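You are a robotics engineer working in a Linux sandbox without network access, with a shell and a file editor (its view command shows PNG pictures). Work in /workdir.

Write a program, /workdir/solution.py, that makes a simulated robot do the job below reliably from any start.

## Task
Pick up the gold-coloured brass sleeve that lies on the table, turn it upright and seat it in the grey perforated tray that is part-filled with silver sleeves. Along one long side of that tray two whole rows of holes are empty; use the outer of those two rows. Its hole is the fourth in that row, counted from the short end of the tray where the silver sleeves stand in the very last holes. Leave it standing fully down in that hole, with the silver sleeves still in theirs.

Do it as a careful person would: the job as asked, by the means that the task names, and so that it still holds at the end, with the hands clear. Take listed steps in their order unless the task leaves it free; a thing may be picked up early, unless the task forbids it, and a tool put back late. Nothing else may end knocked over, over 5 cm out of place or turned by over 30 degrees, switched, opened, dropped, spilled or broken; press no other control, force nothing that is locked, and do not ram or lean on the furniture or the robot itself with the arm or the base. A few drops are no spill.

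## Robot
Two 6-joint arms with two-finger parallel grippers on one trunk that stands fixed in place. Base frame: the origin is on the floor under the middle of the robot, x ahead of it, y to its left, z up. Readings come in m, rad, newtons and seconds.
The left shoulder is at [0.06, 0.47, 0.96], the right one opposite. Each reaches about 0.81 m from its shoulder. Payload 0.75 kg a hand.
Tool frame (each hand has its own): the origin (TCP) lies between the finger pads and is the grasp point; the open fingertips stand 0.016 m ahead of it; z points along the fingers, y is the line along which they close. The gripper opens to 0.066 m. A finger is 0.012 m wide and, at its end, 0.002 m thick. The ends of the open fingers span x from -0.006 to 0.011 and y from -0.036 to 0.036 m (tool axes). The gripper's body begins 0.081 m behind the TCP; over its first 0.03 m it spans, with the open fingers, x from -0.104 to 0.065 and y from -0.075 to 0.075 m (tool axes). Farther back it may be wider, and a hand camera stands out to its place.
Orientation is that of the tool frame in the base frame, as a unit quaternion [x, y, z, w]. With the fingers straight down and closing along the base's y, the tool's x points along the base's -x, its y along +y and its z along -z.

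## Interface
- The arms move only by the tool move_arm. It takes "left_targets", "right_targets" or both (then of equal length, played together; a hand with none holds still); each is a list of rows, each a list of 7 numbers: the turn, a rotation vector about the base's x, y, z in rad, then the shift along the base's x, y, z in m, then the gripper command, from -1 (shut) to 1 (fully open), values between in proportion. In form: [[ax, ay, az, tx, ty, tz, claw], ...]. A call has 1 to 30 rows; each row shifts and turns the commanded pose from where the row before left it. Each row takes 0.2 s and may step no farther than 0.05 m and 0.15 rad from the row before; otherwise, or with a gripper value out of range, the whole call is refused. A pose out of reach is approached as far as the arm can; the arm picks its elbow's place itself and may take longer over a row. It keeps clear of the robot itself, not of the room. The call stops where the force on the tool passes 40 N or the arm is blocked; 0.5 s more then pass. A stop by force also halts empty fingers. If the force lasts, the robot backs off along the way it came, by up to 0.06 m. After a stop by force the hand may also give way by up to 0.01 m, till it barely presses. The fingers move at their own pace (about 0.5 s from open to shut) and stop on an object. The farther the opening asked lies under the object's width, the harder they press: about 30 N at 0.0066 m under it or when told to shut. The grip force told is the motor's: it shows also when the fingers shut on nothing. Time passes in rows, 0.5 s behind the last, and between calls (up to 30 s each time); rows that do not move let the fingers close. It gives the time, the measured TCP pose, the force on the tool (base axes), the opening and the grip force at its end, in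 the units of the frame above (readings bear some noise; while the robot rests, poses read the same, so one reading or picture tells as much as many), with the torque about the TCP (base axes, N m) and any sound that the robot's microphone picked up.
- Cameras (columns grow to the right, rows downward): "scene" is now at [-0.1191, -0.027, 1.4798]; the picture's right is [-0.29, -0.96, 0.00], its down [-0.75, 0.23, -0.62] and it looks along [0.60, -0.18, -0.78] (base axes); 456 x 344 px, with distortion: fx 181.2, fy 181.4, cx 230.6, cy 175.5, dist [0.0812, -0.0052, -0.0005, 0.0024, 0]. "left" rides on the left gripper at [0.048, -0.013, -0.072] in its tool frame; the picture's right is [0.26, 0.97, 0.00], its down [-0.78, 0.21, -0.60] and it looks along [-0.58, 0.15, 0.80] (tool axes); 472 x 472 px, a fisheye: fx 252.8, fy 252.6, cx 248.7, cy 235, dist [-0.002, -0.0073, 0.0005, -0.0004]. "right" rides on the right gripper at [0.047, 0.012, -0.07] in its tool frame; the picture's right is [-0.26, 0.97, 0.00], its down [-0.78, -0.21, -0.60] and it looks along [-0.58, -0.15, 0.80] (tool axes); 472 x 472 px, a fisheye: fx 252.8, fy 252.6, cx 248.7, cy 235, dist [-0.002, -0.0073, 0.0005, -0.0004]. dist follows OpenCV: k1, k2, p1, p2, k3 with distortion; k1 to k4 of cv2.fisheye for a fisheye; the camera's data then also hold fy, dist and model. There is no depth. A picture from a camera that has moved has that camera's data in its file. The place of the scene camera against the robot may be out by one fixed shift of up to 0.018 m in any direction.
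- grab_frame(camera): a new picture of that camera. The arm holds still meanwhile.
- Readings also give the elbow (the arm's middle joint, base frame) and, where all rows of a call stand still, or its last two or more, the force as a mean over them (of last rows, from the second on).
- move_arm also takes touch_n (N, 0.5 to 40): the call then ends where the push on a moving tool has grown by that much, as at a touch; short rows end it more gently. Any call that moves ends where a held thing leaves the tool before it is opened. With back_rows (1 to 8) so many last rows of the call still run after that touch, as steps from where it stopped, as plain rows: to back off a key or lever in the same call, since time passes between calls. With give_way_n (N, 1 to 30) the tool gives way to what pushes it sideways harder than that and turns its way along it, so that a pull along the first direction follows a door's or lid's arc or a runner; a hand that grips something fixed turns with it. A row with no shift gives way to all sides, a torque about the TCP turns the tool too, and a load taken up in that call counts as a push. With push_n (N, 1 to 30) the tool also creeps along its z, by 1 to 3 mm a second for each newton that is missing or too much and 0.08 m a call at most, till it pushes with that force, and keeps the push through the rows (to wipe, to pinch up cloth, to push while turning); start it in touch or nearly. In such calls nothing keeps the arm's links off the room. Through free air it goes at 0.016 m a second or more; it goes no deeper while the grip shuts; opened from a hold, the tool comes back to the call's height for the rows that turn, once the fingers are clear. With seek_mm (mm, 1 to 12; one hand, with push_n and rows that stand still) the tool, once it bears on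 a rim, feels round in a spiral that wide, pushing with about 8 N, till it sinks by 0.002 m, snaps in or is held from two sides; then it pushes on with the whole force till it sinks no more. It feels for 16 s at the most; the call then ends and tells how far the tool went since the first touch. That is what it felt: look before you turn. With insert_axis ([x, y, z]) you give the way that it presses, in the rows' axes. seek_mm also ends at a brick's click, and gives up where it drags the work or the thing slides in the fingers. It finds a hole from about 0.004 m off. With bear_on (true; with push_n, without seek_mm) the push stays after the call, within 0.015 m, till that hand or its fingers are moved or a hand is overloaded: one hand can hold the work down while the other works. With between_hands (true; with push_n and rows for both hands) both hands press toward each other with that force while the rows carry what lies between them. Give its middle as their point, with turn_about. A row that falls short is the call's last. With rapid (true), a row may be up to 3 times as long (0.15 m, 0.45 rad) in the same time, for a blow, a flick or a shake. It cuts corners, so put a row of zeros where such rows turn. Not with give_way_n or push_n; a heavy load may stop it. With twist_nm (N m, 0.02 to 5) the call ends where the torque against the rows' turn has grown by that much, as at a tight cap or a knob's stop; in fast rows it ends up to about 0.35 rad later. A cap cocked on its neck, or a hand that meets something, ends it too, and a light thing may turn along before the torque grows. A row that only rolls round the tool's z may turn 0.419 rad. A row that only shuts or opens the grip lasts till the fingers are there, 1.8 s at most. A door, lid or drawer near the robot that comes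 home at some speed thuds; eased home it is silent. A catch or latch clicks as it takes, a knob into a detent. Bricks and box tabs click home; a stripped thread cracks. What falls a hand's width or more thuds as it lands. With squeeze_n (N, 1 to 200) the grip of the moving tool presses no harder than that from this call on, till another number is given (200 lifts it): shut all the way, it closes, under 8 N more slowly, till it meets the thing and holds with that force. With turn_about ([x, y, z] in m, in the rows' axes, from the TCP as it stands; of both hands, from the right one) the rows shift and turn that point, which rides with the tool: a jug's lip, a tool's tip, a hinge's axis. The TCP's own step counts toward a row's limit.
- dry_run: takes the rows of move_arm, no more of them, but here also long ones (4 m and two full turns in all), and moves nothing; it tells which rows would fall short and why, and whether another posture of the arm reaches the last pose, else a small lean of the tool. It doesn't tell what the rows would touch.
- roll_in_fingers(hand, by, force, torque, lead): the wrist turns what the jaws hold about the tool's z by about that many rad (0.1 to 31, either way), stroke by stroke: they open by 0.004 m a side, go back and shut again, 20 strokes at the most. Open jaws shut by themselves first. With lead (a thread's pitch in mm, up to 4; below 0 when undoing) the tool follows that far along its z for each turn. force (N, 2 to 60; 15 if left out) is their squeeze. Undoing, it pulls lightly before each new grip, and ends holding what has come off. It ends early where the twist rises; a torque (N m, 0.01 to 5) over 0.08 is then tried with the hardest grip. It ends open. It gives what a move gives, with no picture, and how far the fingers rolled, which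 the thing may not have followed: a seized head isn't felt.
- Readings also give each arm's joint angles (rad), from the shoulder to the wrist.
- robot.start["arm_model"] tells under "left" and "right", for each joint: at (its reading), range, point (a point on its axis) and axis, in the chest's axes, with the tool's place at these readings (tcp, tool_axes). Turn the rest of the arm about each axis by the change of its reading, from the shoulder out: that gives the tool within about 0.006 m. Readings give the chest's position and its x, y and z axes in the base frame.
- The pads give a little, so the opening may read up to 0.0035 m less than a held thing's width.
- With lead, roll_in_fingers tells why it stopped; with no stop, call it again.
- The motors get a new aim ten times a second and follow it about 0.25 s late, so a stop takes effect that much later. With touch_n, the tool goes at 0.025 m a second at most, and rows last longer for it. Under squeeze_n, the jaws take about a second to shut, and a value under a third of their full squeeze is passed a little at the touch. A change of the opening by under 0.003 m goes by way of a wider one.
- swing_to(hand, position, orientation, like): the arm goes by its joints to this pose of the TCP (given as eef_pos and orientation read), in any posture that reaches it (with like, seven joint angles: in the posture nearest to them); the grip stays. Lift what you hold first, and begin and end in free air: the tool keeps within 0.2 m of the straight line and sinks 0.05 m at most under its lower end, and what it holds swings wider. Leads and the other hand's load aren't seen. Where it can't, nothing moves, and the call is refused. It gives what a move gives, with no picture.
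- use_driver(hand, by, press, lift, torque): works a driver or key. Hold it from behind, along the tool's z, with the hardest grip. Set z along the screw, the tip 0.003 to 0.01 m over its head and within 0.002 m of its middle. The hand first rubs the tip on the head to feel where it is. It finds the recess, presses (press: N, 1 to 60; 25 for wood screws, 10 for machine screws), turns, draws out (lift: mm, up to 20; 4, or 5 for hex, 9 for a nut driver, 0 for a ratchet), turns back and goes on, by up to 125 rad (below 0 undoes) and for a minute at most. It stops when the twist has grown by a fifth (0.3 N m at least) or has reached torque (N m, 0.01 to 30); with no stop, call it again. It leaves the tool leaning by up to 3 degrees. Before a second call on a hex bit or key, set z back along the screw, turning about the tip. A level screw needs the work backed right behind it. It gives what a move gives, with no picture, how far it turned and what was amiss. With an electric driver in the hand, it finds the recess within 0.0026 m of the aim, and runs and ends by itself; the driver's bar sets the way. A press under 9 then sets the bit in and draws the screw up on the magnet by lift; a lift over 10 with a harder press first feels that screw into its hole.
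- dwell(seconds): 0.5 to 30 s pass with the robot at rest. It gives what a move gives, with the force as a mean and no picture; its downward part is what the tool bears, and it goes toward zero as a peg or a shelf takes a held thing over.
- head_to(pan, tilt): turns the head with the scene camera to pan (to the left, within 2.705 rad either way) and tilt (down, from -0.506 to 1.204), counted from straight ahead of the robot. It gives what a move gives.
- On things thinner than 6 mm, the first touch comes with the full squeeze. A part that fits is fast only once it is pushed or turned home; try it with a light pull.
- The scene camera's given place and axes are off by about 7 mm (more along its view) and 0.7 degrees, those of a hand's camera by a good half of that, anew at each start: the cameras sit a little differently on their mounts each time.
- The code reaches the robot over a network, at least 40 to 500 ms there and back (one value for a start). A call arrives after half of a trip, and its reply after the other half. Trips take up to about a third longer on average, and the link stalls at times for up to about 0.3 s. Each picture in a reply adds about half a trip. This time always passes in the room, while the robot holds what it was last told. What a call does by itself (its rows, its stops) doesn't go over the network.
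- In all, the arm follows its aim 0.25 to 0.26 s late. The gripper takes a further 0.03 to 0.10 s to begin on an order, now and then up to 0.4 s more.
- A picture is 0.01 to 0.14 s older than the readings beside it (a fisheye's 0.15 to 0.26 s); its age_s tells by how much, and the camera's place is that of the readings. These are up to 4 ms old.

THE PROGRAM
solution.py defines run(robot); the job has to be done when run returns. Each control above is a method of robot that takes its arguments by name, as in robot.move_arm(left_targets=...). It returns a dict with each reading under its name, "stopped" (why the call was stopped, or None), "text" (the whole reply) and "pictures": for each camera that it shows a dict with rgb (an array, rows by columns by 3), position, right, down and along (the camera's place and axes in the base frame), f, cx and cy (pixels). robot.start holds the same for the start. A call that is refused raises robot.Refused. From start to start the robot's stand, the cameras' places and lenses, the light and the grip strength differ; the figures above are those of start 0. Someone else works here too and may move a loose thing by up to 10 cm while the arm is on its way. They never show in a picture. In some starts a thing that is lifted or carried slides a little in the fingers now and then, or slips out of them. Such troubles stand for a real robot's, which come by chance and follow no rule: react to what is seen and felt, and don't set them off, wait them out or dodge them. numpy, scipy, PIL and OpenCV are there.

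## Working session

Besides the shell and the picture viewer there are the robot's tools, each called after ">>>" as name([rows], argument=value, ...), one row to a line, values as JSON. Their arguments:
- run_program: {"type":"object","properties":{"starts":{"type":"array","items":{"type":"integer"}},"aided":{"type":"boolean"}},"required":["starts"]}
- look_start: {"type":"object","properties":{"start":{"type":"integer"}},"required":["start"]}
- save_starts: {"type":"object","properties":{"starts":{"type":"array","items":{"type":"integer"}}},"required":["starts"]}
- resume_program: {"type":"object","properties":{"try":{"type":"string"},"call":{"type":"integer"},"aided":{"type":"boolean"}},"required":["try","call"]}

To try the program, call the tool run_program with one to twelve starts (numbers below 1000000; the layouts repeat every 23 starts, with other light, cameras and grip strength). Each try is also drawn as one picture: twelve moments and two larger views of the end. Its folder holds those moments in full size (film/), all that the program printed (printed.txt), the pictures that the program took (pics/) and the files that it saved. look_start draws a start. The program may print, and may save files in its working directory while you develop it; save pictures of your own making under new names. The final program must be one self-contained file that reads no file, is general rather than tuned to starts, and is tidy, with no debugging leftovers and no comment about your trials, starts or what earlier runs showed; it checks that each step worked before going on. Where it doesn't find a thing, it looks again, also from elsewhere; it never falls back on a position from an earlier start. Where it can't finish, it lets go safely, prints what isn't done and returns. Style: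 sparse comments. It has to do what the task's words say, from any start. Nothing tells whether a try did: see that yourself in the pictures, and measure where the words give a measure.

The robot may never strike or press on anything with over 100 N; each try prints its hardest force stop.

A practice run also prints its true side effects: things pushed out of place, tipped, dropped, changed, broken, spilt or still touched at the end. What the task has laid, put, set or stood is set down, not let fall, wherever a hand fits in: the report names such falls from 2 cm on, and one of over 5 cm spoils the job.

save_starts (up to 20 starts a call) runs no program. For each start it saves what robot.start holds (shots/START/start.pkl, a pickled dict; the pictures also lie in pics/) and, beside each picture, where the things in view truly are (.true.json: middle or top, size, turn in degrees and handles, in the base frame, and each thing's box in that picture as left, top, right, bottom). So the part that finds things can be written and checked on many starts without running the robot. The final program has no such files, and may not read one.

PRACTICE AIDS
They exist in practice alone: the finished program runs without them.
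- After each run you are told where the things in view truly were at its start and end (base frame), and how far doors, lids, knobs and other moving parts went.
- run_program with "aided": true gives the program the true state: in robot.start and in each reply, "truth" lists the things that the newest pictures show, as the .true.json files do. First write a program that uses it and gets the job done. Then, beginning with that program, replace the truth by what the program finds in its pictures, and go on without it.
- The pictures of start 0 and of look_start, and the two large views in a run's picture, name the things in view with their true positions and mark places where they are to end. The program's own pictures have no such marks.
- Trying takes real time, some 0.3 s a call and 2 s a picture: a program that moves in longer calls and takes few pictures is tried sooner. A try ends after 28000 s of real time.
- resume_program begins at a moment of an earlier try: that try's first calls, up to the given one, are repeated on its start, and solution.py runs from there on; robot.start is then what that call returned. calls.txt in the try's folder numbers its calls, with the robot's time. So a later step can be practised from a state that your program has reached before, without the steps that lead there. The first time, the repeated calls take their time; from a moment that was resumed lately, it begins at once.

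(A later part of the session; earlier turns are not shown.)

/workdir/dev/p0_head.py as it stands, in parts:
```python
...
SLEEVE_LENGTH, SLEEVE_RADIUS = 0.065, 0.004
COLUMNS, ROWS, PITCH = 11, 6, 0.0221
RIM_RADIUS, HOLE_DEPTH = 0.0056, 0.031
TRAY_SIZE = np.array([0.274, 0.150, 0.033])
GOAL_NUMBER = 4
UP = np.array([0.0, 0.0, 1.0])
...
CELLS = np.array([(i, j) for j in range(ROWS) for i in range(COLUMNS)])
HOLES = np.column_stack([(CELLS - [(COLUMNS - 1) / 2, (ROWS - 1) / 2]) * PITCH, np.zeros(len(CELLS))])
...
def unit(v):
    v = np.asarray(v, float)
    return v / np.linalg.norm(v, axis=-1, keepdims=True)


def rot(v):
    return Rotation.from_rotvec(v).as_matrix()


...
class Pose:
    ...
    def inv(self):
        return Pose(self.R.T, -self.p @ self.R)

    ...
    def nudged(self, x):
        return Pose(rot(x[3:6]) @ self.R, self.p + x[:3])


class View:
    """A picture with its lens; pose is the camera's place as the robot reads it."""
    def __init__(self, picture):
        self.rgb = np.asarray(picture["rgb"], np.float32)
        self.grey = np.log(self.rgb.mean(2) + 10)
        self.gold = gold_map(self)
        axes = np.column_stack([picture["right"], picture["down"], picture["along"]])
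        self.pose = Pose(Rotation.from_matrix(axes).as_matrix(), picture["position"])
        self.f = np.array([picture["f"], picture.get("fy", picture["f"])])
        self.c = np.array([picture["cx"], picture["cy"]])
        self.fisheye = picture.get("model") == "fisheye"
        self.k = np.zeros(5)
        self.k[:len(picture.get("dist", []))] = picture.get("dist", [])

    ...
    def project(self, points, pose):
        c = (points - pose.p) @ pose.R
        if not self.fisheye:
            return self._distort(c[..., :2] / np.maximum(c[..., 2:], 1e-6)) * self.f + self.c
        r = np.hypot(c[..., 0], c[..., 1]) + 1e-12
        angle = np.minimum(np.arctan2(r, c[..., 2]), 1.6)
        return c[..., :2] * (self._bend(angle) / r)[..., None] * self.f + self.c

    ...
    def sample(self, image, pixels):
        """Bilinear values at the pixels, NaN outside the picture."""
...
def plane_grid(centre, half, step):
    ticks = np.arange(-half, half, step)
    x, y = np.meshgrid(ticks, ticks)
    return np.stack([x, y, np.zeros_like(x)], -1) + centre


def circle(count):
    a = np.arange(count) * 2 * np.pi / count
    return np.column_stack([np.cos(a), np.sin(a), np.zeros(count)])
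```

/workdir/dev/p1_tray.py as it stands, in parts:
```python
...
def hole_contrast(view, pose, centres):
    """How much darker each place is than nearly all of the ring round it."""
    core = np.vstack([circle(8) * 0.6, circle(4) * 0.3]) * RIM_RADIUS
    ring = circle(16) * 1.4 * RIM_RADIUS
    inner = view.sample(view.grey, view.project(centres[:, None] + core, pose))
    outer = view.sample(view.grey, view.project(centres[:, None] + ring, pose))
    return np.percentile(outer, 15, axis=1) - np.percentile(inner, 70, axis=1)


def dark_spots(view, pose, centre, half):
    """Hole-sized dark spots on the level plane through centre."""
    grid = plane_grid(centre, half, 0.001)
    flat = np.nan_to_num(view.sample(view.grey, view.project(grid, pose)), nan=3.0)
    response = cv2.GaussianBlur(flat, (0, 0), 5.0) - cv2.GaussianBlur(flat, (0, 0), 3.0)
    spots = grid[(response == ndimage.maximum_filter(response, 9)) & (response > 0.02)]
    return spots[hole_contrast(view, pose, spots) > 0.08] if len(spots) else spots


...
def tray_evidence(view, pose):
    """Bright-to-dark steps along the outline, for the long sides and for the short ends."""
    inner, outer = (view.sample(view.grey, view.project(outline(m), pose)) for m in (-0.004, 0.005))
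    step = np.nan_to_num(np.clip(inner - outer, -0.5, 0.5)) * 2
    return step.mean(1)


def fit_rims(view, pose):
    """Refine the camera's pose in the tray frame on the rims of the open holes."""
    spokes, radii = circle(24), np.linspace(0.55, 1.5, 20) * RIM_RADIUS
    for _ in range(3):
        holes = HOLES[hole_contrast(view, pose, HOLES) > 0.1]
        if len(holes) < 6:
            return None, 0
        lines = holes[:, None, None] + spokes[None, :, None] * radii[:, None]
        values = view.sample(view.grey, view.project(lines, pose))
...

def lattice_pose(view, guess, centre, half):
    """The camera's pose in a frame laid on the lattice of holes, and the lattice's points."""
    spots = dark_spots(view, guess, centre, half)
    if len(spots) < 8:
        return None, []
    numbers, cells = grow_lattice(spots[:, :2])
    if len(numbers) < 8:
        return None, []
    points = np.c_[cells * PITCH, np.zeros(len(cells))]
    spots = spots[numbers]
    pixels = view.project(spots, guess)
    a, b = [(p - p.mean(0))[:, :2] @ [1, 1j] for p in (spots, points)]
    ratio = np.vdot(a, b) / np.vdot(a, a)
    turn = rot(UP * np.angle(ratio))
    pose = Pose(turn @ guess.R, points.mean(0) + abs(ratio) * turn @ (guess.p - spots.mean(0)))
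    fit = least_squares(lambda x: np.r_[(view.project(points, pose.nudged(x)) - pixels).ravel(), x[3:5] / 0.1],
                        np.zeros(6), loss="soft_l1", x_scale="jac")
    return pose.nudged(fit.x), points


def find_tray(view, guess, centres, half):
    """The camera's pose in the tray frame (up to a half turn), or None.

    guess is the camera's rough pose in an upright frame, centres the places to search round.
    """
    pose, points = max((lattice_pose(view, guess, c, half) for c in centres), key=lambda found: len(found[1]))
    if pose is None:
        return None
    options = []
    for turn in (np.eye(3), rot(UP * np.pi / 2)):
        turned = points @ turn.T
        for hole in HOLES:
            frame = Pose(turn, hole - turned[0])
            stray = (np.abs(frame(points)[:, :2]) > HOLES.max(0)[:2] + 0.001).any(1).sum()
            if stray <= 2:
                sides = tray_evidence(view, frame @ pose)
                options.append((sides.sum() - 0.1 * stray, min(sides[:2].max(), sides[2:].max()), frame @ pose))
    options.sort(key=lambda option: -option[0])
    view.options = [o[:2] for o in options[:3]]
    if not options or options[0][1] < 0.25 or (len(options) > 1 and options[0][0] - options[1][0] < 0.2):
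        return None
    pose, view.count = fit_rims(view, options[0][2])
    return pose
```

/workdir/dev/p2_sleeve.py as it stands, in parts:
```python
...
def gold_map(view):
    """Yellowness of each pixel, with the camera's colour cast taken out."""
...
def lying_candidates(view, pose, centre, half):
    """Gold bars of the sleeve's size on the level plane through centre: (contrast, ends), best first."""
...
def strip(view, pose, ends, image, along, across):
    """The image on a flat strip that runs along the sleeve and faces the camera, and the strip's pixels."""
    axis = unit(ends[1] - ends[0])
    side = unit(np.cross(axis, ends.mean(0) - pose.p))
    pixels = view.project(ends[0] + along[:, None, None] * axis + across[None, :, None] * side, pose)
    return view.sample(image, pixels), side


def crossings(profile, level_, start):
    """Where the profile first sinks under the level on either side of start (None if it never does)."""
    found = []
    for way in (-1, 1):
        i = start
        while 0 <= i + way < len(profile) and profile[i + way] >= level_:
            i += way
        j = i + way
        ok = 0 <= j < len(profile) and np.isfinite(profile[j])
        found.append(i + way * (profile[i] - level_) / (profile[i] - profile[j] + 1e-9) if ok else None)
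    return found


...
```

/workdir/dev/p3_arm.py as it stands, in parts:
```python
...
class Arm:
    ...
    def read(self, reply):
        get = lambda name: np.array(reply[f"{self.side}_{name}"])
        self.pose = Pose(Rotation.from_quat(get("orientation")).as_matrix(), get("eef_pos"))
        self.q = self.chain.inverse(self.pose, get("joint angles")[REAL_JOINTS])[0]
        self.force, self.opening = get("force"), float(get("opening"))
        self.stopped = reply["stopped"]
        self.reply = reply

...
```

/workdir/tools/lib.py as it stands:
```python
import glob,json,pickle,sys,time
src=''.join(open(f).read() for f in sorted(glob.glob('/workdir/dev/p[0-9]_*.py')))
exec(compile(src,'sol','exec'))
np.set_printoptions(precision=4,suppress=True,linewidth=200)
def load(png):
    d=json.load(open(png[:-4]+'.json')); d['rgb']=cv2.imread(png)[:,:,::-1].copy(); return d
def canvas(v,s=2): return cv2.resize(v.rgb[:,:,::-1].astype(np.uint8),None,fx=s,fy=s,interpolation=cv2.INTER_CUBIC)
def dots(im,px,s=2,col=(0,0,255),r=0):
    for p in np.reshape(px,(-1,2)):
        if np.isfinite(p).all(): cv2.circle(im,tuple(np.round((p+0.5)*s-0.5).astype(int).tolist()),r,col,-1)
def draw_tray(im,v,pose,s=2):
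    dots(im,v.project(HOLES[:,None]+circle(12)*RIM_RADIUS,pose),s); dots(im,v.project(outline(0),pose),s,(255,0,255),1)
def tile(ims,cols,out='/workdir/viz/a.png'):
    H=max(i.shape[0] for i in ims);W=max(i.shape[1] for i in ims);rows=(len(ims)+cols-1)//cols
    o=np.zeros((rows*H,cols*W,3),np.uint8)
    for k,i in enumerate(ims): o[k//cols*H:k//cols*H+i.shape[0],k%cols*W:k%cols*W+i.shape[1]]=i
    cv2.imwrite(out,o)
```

```bash
cd /workdir; python3 - <<'E'
s=open('dev/p0_head.py').read()
s=s.replace("RIM_RADIUS, HOLE_DEPTH = 0.0056, 0.031","BORE_RADIUS, RIM_RADIUS, CHAMFER, HOLE_DEPTH = 0.0048, 0.0058, 0.001, 0.031")
open('dev/p0_head.py','w').write(s)
s=open('dev/p1_tray.py').read()
s=s.replace('''    core = np.vstack([circle(8) * 0.6, circle(4) * 0.3]) * RIM_RADIUS
    ring = circle(16) * 1.4 * RIM_RADIUS
''','''    core = np.vstack([circle(8) * 0.6, circle(4) * 0.3]) * BORE_RADIUS - UP * CHAMFER / 2
    ring = circle(16) * 1.35 * RIM_RADIUS
''').replace("np.percentile(outer, 15, axis=1)","np.percentile(outer, 20, axis=1)")
old=s[s.index("def fit_rims"):s.index("def lattice_pose")]
new='''def fit_rims(view, pose, usable=True):
    """Refine the camera's pose in the tray frame on the edges of the open holes.

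    The dark of a hole ends at the bore on the far side and at the chamfer's rim on the near side.
    """
    spokes, step = circle(24), 0.0002
    radii = np.arange(0.0015, 0.009, step)
    for _ in range(3):
        holes = HOLES[(hole_contrast(view, pose, HOLES) > 0.15) & usable]
        if len(holes) < 5:
            return None
        lines = holes[:, None, None] + spokes[None, :, None] * radii[:, None]
        values = np.exp(view.sample(view.grey, view.project(lines, pose)))
        plate = np.median(values[..., -6:], axis=-1, keepdims=True)
        dark = np.median(values[..., :5], axis=(1, 2), keepdims=True)
        share = np.nan_to_num((values - dark) / np.maximum(plate - dark, 1.0), nan=9.0)
        good = (share.max(-1) < 1.3) & (share[..., 0] < 0.5) & (plate > 1.15 * dark)[..., 0]
        good &= np.ptp(share[..., -6:], axis=-1) < 0.35
        if good.sum() < 40:
            return None
        share = share[good]
        k, each = np.argmax(share > 0.5, -1), np.arange(len(share))
        radius = radii[k] - step * (share[each, k] - 0.5) / (share[each, k] - share[each, k - 1] + 1e-9)
        centres = np.broadcast_to(holes[:, None], good.shape + (3,))[good]
        outward = np.broadcast_to(spokes, good.shape + (3,))[good]
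        points = centres + outward * radius[:, None]
        pixels = view.project(points, pose)
        tangent = unit(view.project(points + 1e-4 * np.cross(UP, outward), pose) - pixels)
        radial = (view.project(points + 1e-4 * outward, pose) - pixels) / 1e-4
        scale = np.abs(tangent[:, 0] * radial[:, 1] - tangent[:, 1] * radial[:, 0])
        rays = view.rays(pixels, Pose())

        def misses(x):
            camera = pose.nudged(x)
            d = rays @ camera.R.T
            top, bore = (np.linalg.norm((camera.p + d * (z - camera.p[2]) / d[:, 2:] - centres)[:, :2], axis=1)
                         for z in (0.0, -CHAMFER))
            return np.maximum(top - RIM_RADIUS, bore - BORE_RADIUS) * scale - x[6]

        fit = least_squares(misses, np.zeros(7), loss="cauchy", f_scale=0.35, x_scale="jac", max_nfev=15)
        pose = pose.nudged(fit.x)
    view.rim = (len(holes), fit.x[6], np.median(np.abs(fit.fun)))
    return pose if np.median(np.abs(fit.fun)) < 0.6 else None


'''
s=s.replace(old,new).replace("    pose, view.count = fit_rims(view, options[0][2])\n    return pose","    return fit_rims(view, options[0][2])").replace("options[0][1] < 0.25","options[0][1] < 0.15")
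open('dev/p1_tray.py','w').write(s)
E
cat > /tmp/t2.py <<'E'
exec(open('tools/lib.py').read())
fs=['runs/005_start0/pics/045_left.png','runs/004_start0/pics/047_right.png','runs/004_start0/pics/050_right.png','runs/005_start0/pics/046_right.png']+[f'shots/{s}/pics/000_right.png' for s in (1,2,3,4,5)]
ims=[]
for f in fs:
    v=View(load(f))
    pose=find_tray(v,v.pose,[np.array([0.44,-0.12,0.813+d]) for d in (-0.02,0,0.02)],0.25)
    if pose is None: print(f,None); continue
    if (v.pose@pose.inv()).R[0,1]<0: pose=Pose(rot(UP*np.pi))@pose
    c=hole_contrast(v,pose,HOLES).reshape(6,11)
    p2=fit_rims(v,pose,CELLS[:,1]<2)
    print(f[-24:],np.round(v.rim,2),None if p2 is None else np.round((p2(pose.inv()(HOLES[7]))-HOLES[7])*1e3,2))
    if f in fs[1:2]+fs[4:6]: print(np.round(np.nan_to_num(c)*100).astype(int))
    for i in range(3,11):
        g=plane_grid(HOLES[i],0.009,0.0002); im=np.nan_to_num(v.sample(v.rgb,v.project(g,pose)))[:,:,::-1].astype(np.uint8).copy()
        cv2.circle(im,(45,45),round(5.8/0.2),(0,0,255),1); ims.append(im)
tile(ims,16,'viz/c.png')
E
python3 /tmp/t2.py
```

```text
start0/pics/045_left.png [10.   -0.13  0.17] [ 0.07  0.19 -0.06]
tart0/pics/047_right.png [22.    0.41  0.31] [ 0.08 -0.08 -0.19]
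[[ 93  81  82  64  75  62  45  26  43  65  54]
 [ 99  78  88  71  80  84  65  70  56  77  61]
 [ 91  85  80   7 -19  -2  10   9  13  67  -4]
 [ 98 -25  -2  -1  -2  66  14  11   4   9  -6]
 [ -2  -1 -17  -2 -46  17  -8   2   6  12  -3]
 [-11 -19  -1  -3  -7  55   1  -8   3  73  70]]
runs/004_start0/pics/050_right.png None
runs/005_start0/pics/046_right.png None
ots/1/pics/000_right.png [22.    0.53  0.17] [ 0.04 -0.07 -0.04]
[[ 71  60  69  63  67  66  91  79  61  64  51]
 [ 73  54  67  66  70  63  66  73  69  64  52]
 [ 67  60  72  28   6  -3   1   1  16  55   0]
 [ 78  70  11  26  14  42  17   8  13  19  -1]
 [-17  -4   0  14   5  11   5   7   9   3   5]
 [ -9  -4  -5  78  56  29  39  34  64  67  44]]
ots/2/pics/000_right.png [22.    0.42  0.24] [ 0.12 -0.19 -0.23]
[[ 82  89 111  75  88  84  86  94 102  94  91]
 [ 87  82  86  77  80  76  71  66  56  84  75]
 [ 86  92  87   9  15  19   2   6   3  64  13]
 [ 74  75  -1   1  10  54   1 -11 -11   2   3]
 [ 76  11   8 -37  -5 -34  13  11   5  11   0]
 [-51  -1  -2  -1   0  50  25  41  43  42  46]]
shots/3/pics/000_right.png None
shots/4/pics/000_right.png None
shots/5/pics/000_right.png None
```

View /workdir/viz/c.png

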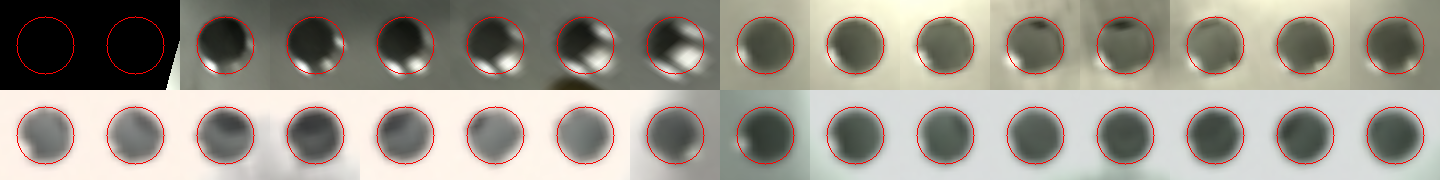

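```bash
cd /workdir; cat > /tmp/t2.py <<'E'
exec(open('tools/lib.py').read())
fs=['runs/004_start0/pics/050_right.png','runs/005_start0/pics/046_right.png']+[f'shots/{s}/pics/000_right.png' for s in (3,4,5)]
for f in fs:
    v=View(load(f))
    for d in (-0.02,0,0.02):
        p,pts=lattice_pose(v,v.pose,np.array([0.44,-0.12,0.813+d]),0.25); print(len(pts),end=' ')
    pose=find_tray(v,v.pose,[np.array([0.44,-0.12,0.813+d]) for d in (-0.02,0,0.02)],0.25)
    print(getattr(v,'options',0),getattr(v,'rim',0))
E
python3 /tmp/t2.py
```

```text
49 49 45 [] 0
45 42 39 [] 0
48 47 50 [] 0
57 61 59 [] 0
58 59 59 [] 0
```

```bash
cd /workdir; python3 - <<'E'
s=open('dev/p1_tray.py').read()
old=s[s.index("def find_tray"):]
new='''def find_tray(view, guess, centres, half, usable=None):
    """The camera's pose in the tray frame, or None.

    guess is its rough pose in an upright frame, centres are the places to search round. With usable
    (which holes are empty) that frame is roughly the tray's, and this settles the half turn.
    """
    pose, points = max((lattice_pose(view, guess, c, half) for c in centres), key=lambda found: len(found[1]))
    if pose is None:
        return None
    anchor = points[np.argmin(np.linalg.norm(points - np.median(points, axis=0), axis=1))]
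    turns = [rot(UP * np.pi / 2 * n) for n in range(4)]
    turns.sort(key=lambda turn: -np.trace(turn @ pose.R @ guess.R.T))
    options = []
    for turn in turns[:2 if usable is None else 1]:
        for hole in HOLES:
            frame = Pose(turn, hole - turn @ anchor)
            stray = (np.abs(frame(points)[:, :2]) > HOLES.max(0)[:2] + 0.001).any(1).sum()
            if stray <= 0.25 * len(points):
                sides = tray_evidence(view, frame @ pose)
                options.append((sides.sum() - 0.05 * stray, min(sides[:2].max(), sides[2:].max()), frame @ pose))
    options.sort(key=lambda option: -option[0])
    view.options = [o[:2] for o in options[:3]]
    if not options or options[0][1] < 0.15 or (len(options) > 1 and options[0][0] - options[1][0] < 0.2):
        return None
    return fit_rims(view, options[0][2], True if usable is None else usable)


def read_tray(contrast):
    """From the holes' contrasts: whether the frame needs a half turn, and the goal's number; None if unclear."""
    empty = (np.nan_to_num(contrast) > 0.4 * np.nanpercentile(contrast, 80)).reshape(ROWS, COLUMNS)
    sides = empty[:2].sum(), empty[-2:].sum()
    if max(sides) < 2 * COLUMNS - 2 or abs(sides[0] - sides[1]) < 4:
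        return None
    half_turn = sides[1] > sides[0]
    if half_turn:
        empty = empty[::-1, ::-1]
    first, last = empty[2:, 0].sum(), empty[2:, -1].sum()
    if max(first, last) < ROWS - 2 or abs(first - last) < 2:
        return None
    goal = GOAL_NUMBER - 1 if first < last else COLUMNS - GOAL_NUMBER
    return (half_turn, goal, empty.ravel()) if empty[0, goal] else None

'''
s=s.replace(old,new)
s=s.replace("spots[hole_contrast(view, pose, spots) > 0.08]","spots[hole_contrast(view, pose, spots) > 0.12]")
open('dev/p1_tray.py','w').write(s)

s=open('dev/p2_sleeve.py').read()
old=s[s.index("def crossings"):]
new='''def trace_axis(view, pose, ends, reach):
    """Shift a stretch of the sleeve's axis across the line of sight onto the gold in the picture."""
    step = 0.00025
    length = np.linalg.norm(ends[1] - ends[0])
    along = np.linspace(0.03, 0.97, 40) * length
    across = np.arange(-reach - 0.015, reach + 0.015, step)
    values, side = strip(view, pose, ends, view.gold, along, across)
    body = ndimage.uniform_filter1d(np.clip(np.nan_to_num(values), 0, 45), 28, axis=1)
    ridge = body - np.maximum(np.roll(body, 36, 1), np.roll(body, -36, 1))
    offsets = np.arange(-int(reach / step), int(reach / step) + 1, 2) + len(across) // 2
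    first, last = np.meshgrid(offsets, offsets, indexing="ij")
    columns = np.round(first[..., None] + (last - first)[..., None] * along / length).astype(int)
    score = ridge[np.arange(len(along)), columns].mean(-1)
    i, j = np.unravel_index(np.argmax(score), score.shape)
    view.line_score = score[i, j]
    if score[i, j] < 7:
        return None
    ends = ends + np.outer(across[[offsets[i], offsets[j]]], side)

    across = np.arange(-0.009, 0.009, step)
    for _ in range(2):
        values, side = strip(view, pose, ends, view.tint, along, across)
        found = []
        for part in np.array_split(np.arange(len(along)), 10):
            profile = values[part].mean(0)
            edges = [falling_edge(profile[::way], across[::way] * way, SLEEVE_RADIUS) for way in (-1, 1)]
            if None not in edges:
                found.append((along[part].mean(), (edges[1] - edges[0]) / 2, edges[1] + edges[0]))
        if len(found) < 4:
            return None
        at, centre, width = np.array(found).T
        line = least_squares(lambda x: x[0] + (x[1] - x[0]) * at / length - centre, np.zeros(2),
                             loss="cauchy", f_scale=0.00015, x_scale=0.001).x
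        ends = ends + np.outer(line, side)
    view.width = np.median(width)
    return ends


def falling_edge(profile, at, expected):
    """Where the tint falls off near the expected place, or None."""
    inner = profile[(at > expected - 0.004) & (at < expected - 0.001)]
    outer = profile[(at > expected + 0.002) & (at < expected + 0.005)]
    if min(len(inner), len(outer)) < 3 or not np.isfinite(np.r_[inner, outer]).all():
        return None
    high, low = np.percentile(inner, 70), np.median(outer)
    if high - low < 0.06:
        return None
    k = np.flatnonzero((profile > (high + low) / 2) & (at < expected + 0.0025))[-1]
    return at[k] + (at[1] - at[0]) * np.clip((profile[k] - (high + low) / 2) / (profile[k] - profile[k + 1] + 1e-9), 0, 1)


def trace_end(view, pose, ends, reach):
    """The place on the axis, within reach of ends[1], where the sleeve's outline ends; or None."""
    step = 0.00025
    length = np.linalg.norm(ends[1] - ends[0])
    along = length + np.arange(-reach - 0.014, reach + 0.014, step)
    values, _ = strip(view, pose, ends, view.tint, along, np.arange(-0.0025, 0.0026, 0.0005))
    beside, _ = strip(view, pose, ends, view.tint, along, np.array([-0.008, -0.007, 0.007, 0.008]))
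    profile = np.percentile(values, 65, axis=1)
    mean = ndimage.uniform_filter1d(np.minimum(np.nan_to_num(profile - beside.min(1)), 0.3), 48)
    drop = np.roll(mean, 24) - np.roll(mean, -24)
    drop[np.abs(along - length) > reach] = 0
    k = np.argmax(drop)
    if drop[k] < 0.06 or mean[k + 24] > 0.6 * mean[k - 24]:
        return None
    edge = falling_edge(profile, along, along[k])
    return None if edge is None else ends[0] + edge * unit(ends[1] - ends[0])


def overhang(ends, camera):
    """How far past ends[1] the rim of the end face seems to reach, seen from the camera."""
    ray, axis = unit(ends[1] - camera), unit(ends[1] - ends[0])
    return 0.9 * SLEEVE_RADIUS * abs(ray @ axis) / max(np.linalg.norm(np.cross(ray, axis)), 0.3)


def part_of(ends, start, stop):
    return ends[0] + np.outer([start, stop], unit(ends[1] - ends[0]))


def lying_sleeve(view, pose, ends, reach=0.01):
    """The ends of the lying sleeve, its known length giving the distance; None if it is not there."""
    for _ in range(2):
        middle = trace_axis(view, pose, part_of(ends, 0.008, SLEEVE_LENGTH - 0.008), reach)
        if middle is None:
            return None
        line = part_of(middle, -0.008, SLEEVE_LENGTH - 0.008)
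        tips = [trace_end(view, pose, line[::way], reach + 0.006) for way in (-1, 1)]
        if tips[0] is None or tips[1] is None:
            return None
        flat = (tips - pose.p) * ((ends.mean(0)[2] - pose.p[2]) / (tips - pose.p)[:, 2:]) + pose.p
        extra = np.array([overhang(flat[::-1], pose.p), overhang(flat, pose.p)])
        scale = (SLEEVE_LENGTH + extra.sum()) / np.linalg.norm(flat[1] - flat[0])
        if not 0.7 < scale < 1.4:
            return None
        ends = part_of(pose.p + (flat - pose.p) * scale, extra[0], extra[0] + SLEEVE_LENGTH)
        reach = 0.003
    return ends if 0.005 < view.width < 0.013 else None


def sight_upright(view, pose, ends, reach, hidden_top):
    """What one picture shows of an upright sleeve (top, foot): two points of its axis, and its ends."""
    shown = min(SLEEVE_LENGTH - 0.004, ends[0][2] - 0.004)
    if shown - hidden_top < 0.01:
        return None
    middle = trace_axis(view, pose, part_of(ends, hidden_top, shown), reach)
    if middle is None:
        return None
    line = part_of(middle, -hidden_top, SLEEVE_LENGTH - hidden_top)
    top = trace_end(view, pose, line[::-1], reach + 0.004)
    foot = trace_end(view, pose, line, reach + 0.004) if ends[1][2] > 0.001 else None
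    return pose.p, middle, (top, foot)


def fit_upright(sightings, prior, doubt):
    """The sleeve's ends that best suit the sightings and a prior that may be out by doubt."""
    def ends_for(x):
        return part_of(prior + x.reshape(2, 3), 0, SLEEVE_LENGTH)

    def misses(x):
        ends, found = ends_for(x), []
        for camera, middle, tips in sightings:
            normal = unit(np.cross(ends[0] - camera, ends[1] - camera))
            found += list((middle - camera) @ normal / 0.00025)
            for tip, way in zip(tips, (-1, 1)):
                if tip is not None:
                    model = part_of(ends[::way], 0, SLEEVE_LENGTH + overhang(ends[::way], camera))[1]
                    found.append((tip - camera) @ unit(np.cross(normal, model - camera)) / (0.0006 if way > 0 else 0.001))
        return np.array(found)

    def cost(x):
        return np.r_[misses(x), (ends_for(x) - prior).ravel() / doubt, (prior[1] + x[3:] - ends_for(x)[1]) / 0.001]

    x = least_squares(cost, np.zeros(6), x_scale=0.001).x
    x = least_squares(cost, x, loss="cauchy", f_scale=1.5, x_scale=0.001).x
    return ends_for(x), misses(x)

'''
s=s.replace(old,new)
open('dev/p2_sleeve.py','w').write(s)
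s=open('dev/p0_head.py').read()
s=s.replace("        self.gold = gold_map(self)\n","        self.gold = gold_map(self)\n        self.tint = self.gold / (self.rgb[..., 0] + 60)\n")
open('dev/p0_head.py','w').write(s)
E
cat > /tmp/t2.py <<'E'
exec(open('tools/lib.py').read())
out=[]
for s in range(40):
    T={t['name']:t for t in json.load(open(f'shots/{s}/pics/000_left.true.json'))['things']}
    c=np.array(T['brass sleeve']['centre'])
    v=View(load(f'shots/{s}/pics/000_right.png'))
    pose=find_tray(v,v.pose,[np.array([0.44,-0.12,0.813+d]) for d in (-0.02,0.02)],0.25)
    r=None if pose is None else read_tray(hole_contrast(v,pose,HOLES))
    g=None
    if r is not None:
        W=v.pose@pose.inv()@Pose(rot(UP*np.pi*r[0])); g=np.round((W(HOLES[r[1]])-T['front row tray hole']['top'])[:2]*1e3).astype(int).tolist()
    v=View(load(f'shots/{s}/pics/000_left.png'))
    f=lying_candidates(v,v.pose,np.array([0.42,0.1,0.784]),0.25); e=lying_sleeve(v,v.pose,f[0][1])
    out.append(f"{s} {pose is not None} {r and r[1]} {g} {None if e is None else (np.round((e.mean(0)-c)*1e3).astype(int).tolist(),round(float(v.width)*1e3,1))}")
print(' | '.join(out))
S=[]
for n,ht in (('045_left',0.028),('046_right',0.022)):
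    v=View(load(f'runs/005_start0/pics/{n}.png'))
    W=Pose(rot(-UP*np.pi/2),[0.47,-0.15,0.813])
    p=find_tray(v,W.inv()@v.pose,[UP*d for d in (-0.015,0.015)],0.2,CELLS[:,1]<2)
    e=W.inv()(np.array([0.402,-0.204,0.862])+np.outer([1,-1],UP*0.0325))
    s=sight_upright(v,p,e,0.012,ht); print(s[2],v.width,v.line_score); S.append(s)
e2,m=fit_upright(S,e,0.006); print(W(e2),W(e2).mean(0),m)
E
python3 /tmp/t2.py
```

```text
0 True 7 [-3, 13] ([-19, 5, 4], 9.6) | 1 True None None ([0, -7, 18], 10.2) | 2 True None None ([10, -10, 12], 9.3) | 3 True None None ([-3, 8, 19], 8.9) | 4 True None None ([2, 6, 1], 8.4) | 5 True None None ([-14, -3, -5], 9.2) | 6 True None None ([-18, -4, 32], 9.8) | 7 False None None ([2, 6, 18], 9.8) | 8 True None None ([-17, -1, 13], 8.6) | 9 True None None ([-6, -6, 10], 9.3) | 10 True None None ([3, 9, -6], 9.1) | 11 True None None ([-14, 3, 21], 9.7) | 12 True None None ([1, -11, 28], 8.8) | 13 True None None ([0, 3, 11], 9.9) | 14 True None None ([-13, 13, 20], 10.5) | 15 True None None ([-6, -19, 4], 9.6) | 16 True None None ([4, 7, 11], 8.9) | 17 False None None ([-11, 5, 10], 10.3) | 18 True None None ([-26, -12, -4], 10.2) | 19 True None None ([-7, -8, 11], 9.7) | 20 True None None ([7, -12, 7], 9.9) | 21 True None None ([4, -4, 35], 9.9) | 22 True None None ([-3, 6, 18], 10.4) | 23 True None None None | 24 True None None ([-5, 2, 27], 10.3) | 25 True None None None | 26 True None None ([-3, 15, 9], 9.6) | 27 True None None ([-5, 7, 9], 9.0) | 28 True None None ([-13, 1, 14], 10.2) | 29 True None None ([-12, -1, 32], 10.6) | 30 True 7 [-12, 1] ([-6, 11, 21], 9.3) | 31 True None None ([-16, 1, 7], 8.7) | 32 False None None ([-18, -10, 13], 9.4) | 33 True None None ([1, 19, 14], 9.2) | 34 True None None ([-12, 4, 10], 9.7) | 35 True None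 None ([0, -3, 21], 9.7) | 36 False None None ([-2, 6, -8], 9.6) | 37 True None None ([-2, 10, 5], 9.2) | 38 True 7 [1, -18] ([-9, -20, 13], 11.6) | 39 True None None ([-3, 6, 4], 8.9)
(array([ 0.0545, -0.0688,  0.0825]), array([ 0.0527, -0.0659,  0.0172])) 0.006706452365964657 21.628454
(array([ 0.0529, -0.0703,  0.0835]), array([ 0.0553, -0.0656,  0.0138])) 0.006747146158944822 37.18252
[[ 0.4001 -0.2025  0.8947]
 [ 0.4048 -0.204   0.8299]] [ 0.4024 -0.2033  0.8623] [ 0.1342  0.3122 -0.2922 -2.2818  0.1008  0.2621  0.5147  1.2093]
```

```bash
cd /workdir; ls dev tools; python3 - <<'E'
s=open('dev/p2_sleeve.py').read()
s=s.replace("        values, side = strip(view, pose, ends, view.tint, along, across)\n        found = []","        values, side = strip(view, pose, ends, view.gold, along, across)\n        found = []")
s=s.replace('"""Where the tint falls off near','"""Where the gold falls off near').replace("if high - low < 0.06:","if high - low < 8:")
old=s[s.index("    values, _ = strip(view, pose, ends, view.tint, along, np.arange(-0.0025"):s.index("    return None if edge is None else ends[0] + edge")]
new='''    values, _ = strip(view, pose, ends, view.gold, along, np.arange(-0.0025, 0.0026, 0.0005))
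    beside, _ = strip(view, pose, ends, view.gold, along, np.array([-0.009, -0.008, 0.008, 0.009]))
    profile = np.percentile(values, 65, axis=1)
    mean = ndimage.uniform_filter1d(np.minimum(np.nan_to_num(profile - np.median(beside, axis=1)), 35), 48)
    drop = np.roll(mean, 24) - np.roll(mean, -24)
    drop[np.abs(along - length) > reach] = 0
    k = np.argmax(drop)
    if drop[k] < 8 or mean[k + 24] > 0.6 * mean[k - 24]:
        return None
    slope = np.nan_to_num(np.roll(profile, 4) - np.roll(profile, -4))
    k += np.argmax(slope[k - 10:k + 7]) - 10
    edge = falling_edge(profile, along, along[k])
'''
s=s.replace(old,new)
open('dev/p2_sleeve.py','w').write(s)
s=open('dev/p0_head.py').read()
s=s.replace("        self.tint = self.gold / (self.rgb[..., 0] + 60)\n","")
open('dev/p0_head.py','w').write(s)
E
cat > /tmp/t3.py <<'E'
exec(open('tools/lib.py').read())
out=[]
for s in range(40):
    T={t['name']:t for t in json.load(open(f'shots/{s}/pics/000_left.true.json'))['things']}
    c=np.array(T['brass sleeve']['centre'])
    v=View(load(f'shots/{s}/pics/000_left.png'))
    f=lying_candidates(v,v.pose,np.array([0.42,0.1,0.784]),0.25); e=lying_sleeve(v,v.pose,f[0][1])
    if e is None: print('fail',s)
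    else: out.append([*((e.mean(0)-c)*1e3),v.width*1e3])
print(np.mean(out,0),np.std(out,0),np.min(out,0),np.max(out,0))
for n in ('004','007','011','014','018','034'):
    v=View(load(f'runs/005_start0/pics/{n}_left.png'))
    f=lying_candidates(v,v.pose,np.array([0.42,0.1,0.774]),0.1); e=lying_sleeve(v,v.pose,f[0][1]); print(n,None if e is None else e.ravel(),v.width)
S=[]
for n,ht in (('045_left',0.028),('046_right',0.022)):
    v=View(load(f'runs/005_start0/pics/{n}.png'))
    W=Pose(rot(-UP*np.pi/2),[0.47,-0.15,0.813])
    p=find_tray(v,W.inv()@v.pose,[UP*d for d in (-0.015,0.015)],0.2,CELLS[:,1]<2)
    e=W.inv()(np.array([0.402,-0.204,0.862])+np.outer([1,-1],UP*0.0325))
    s=sight_upright(v,p,e,0.012,ht); print(s[2],v.width,v.line_score); S.append(s)
e2,m=fit_upright(S,e,0.006); print(W(e2),W(e2).mean(0),m)
E
python3 /tmp/t3.py
```

```text
dev:
base.py
e1.py
e2.py
e3.py
log.py
p0_head.py
p1_tray.py
p2_sleeve.py
p3_arm.py

tools:
lib.py
summ.py
tile.py
[-2.0398  1.1352 -1.1519  7.496 ] [ 8.5255  9.384  11.0065  0.6534] [-21.4912 -20.9165 -35.6489   6.26  ] [13.3701 19.7845 20.5928  8.8861]
004 [0.4033 0.1131 0.7714 0.4681 0.1173 0.7714] 0.007603058394044644
007 [0.4088 0.1151 0.7714 0.4735 0.1205 0.7714] 0.006806278273463255
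011 [0.4109 0.1139 0.7727 0.4757 0.1191 0.7727] 0.006576089089736349
014 [0.4118 0.1124 0.7728 0.4766 0.117  0.7728] 0.006636338889598852
018 [0.412  0.1143 0.773  0.4768 0.1197 0.773 ] 0.0064457272002473535
034 [0.413  0.1099 0.7733 0.4777 0.1164 0.7733] 0.006415968550951226
(array([ 0.0544, -0.0686,  0.0826]), array([ 0.0527, -0.0659,  0.0172])) 0.006810091588646179 21.628454
(array([ 0.0529, -0.0701,  0.0835]), array([ 0.0553, -0.0655,  0.0146])) 0.00683652255684138 37.18252
[[ 0.4002 -0.2026  0.895 ]
 [ 0.4049 -0.2041  0.8302]] [ 0.4025 -0.2033  0.8626] [ 0.1708  0.2039 -0.0198 -1.6991  0.1188  0.2172  0.7354  0.5307]
```

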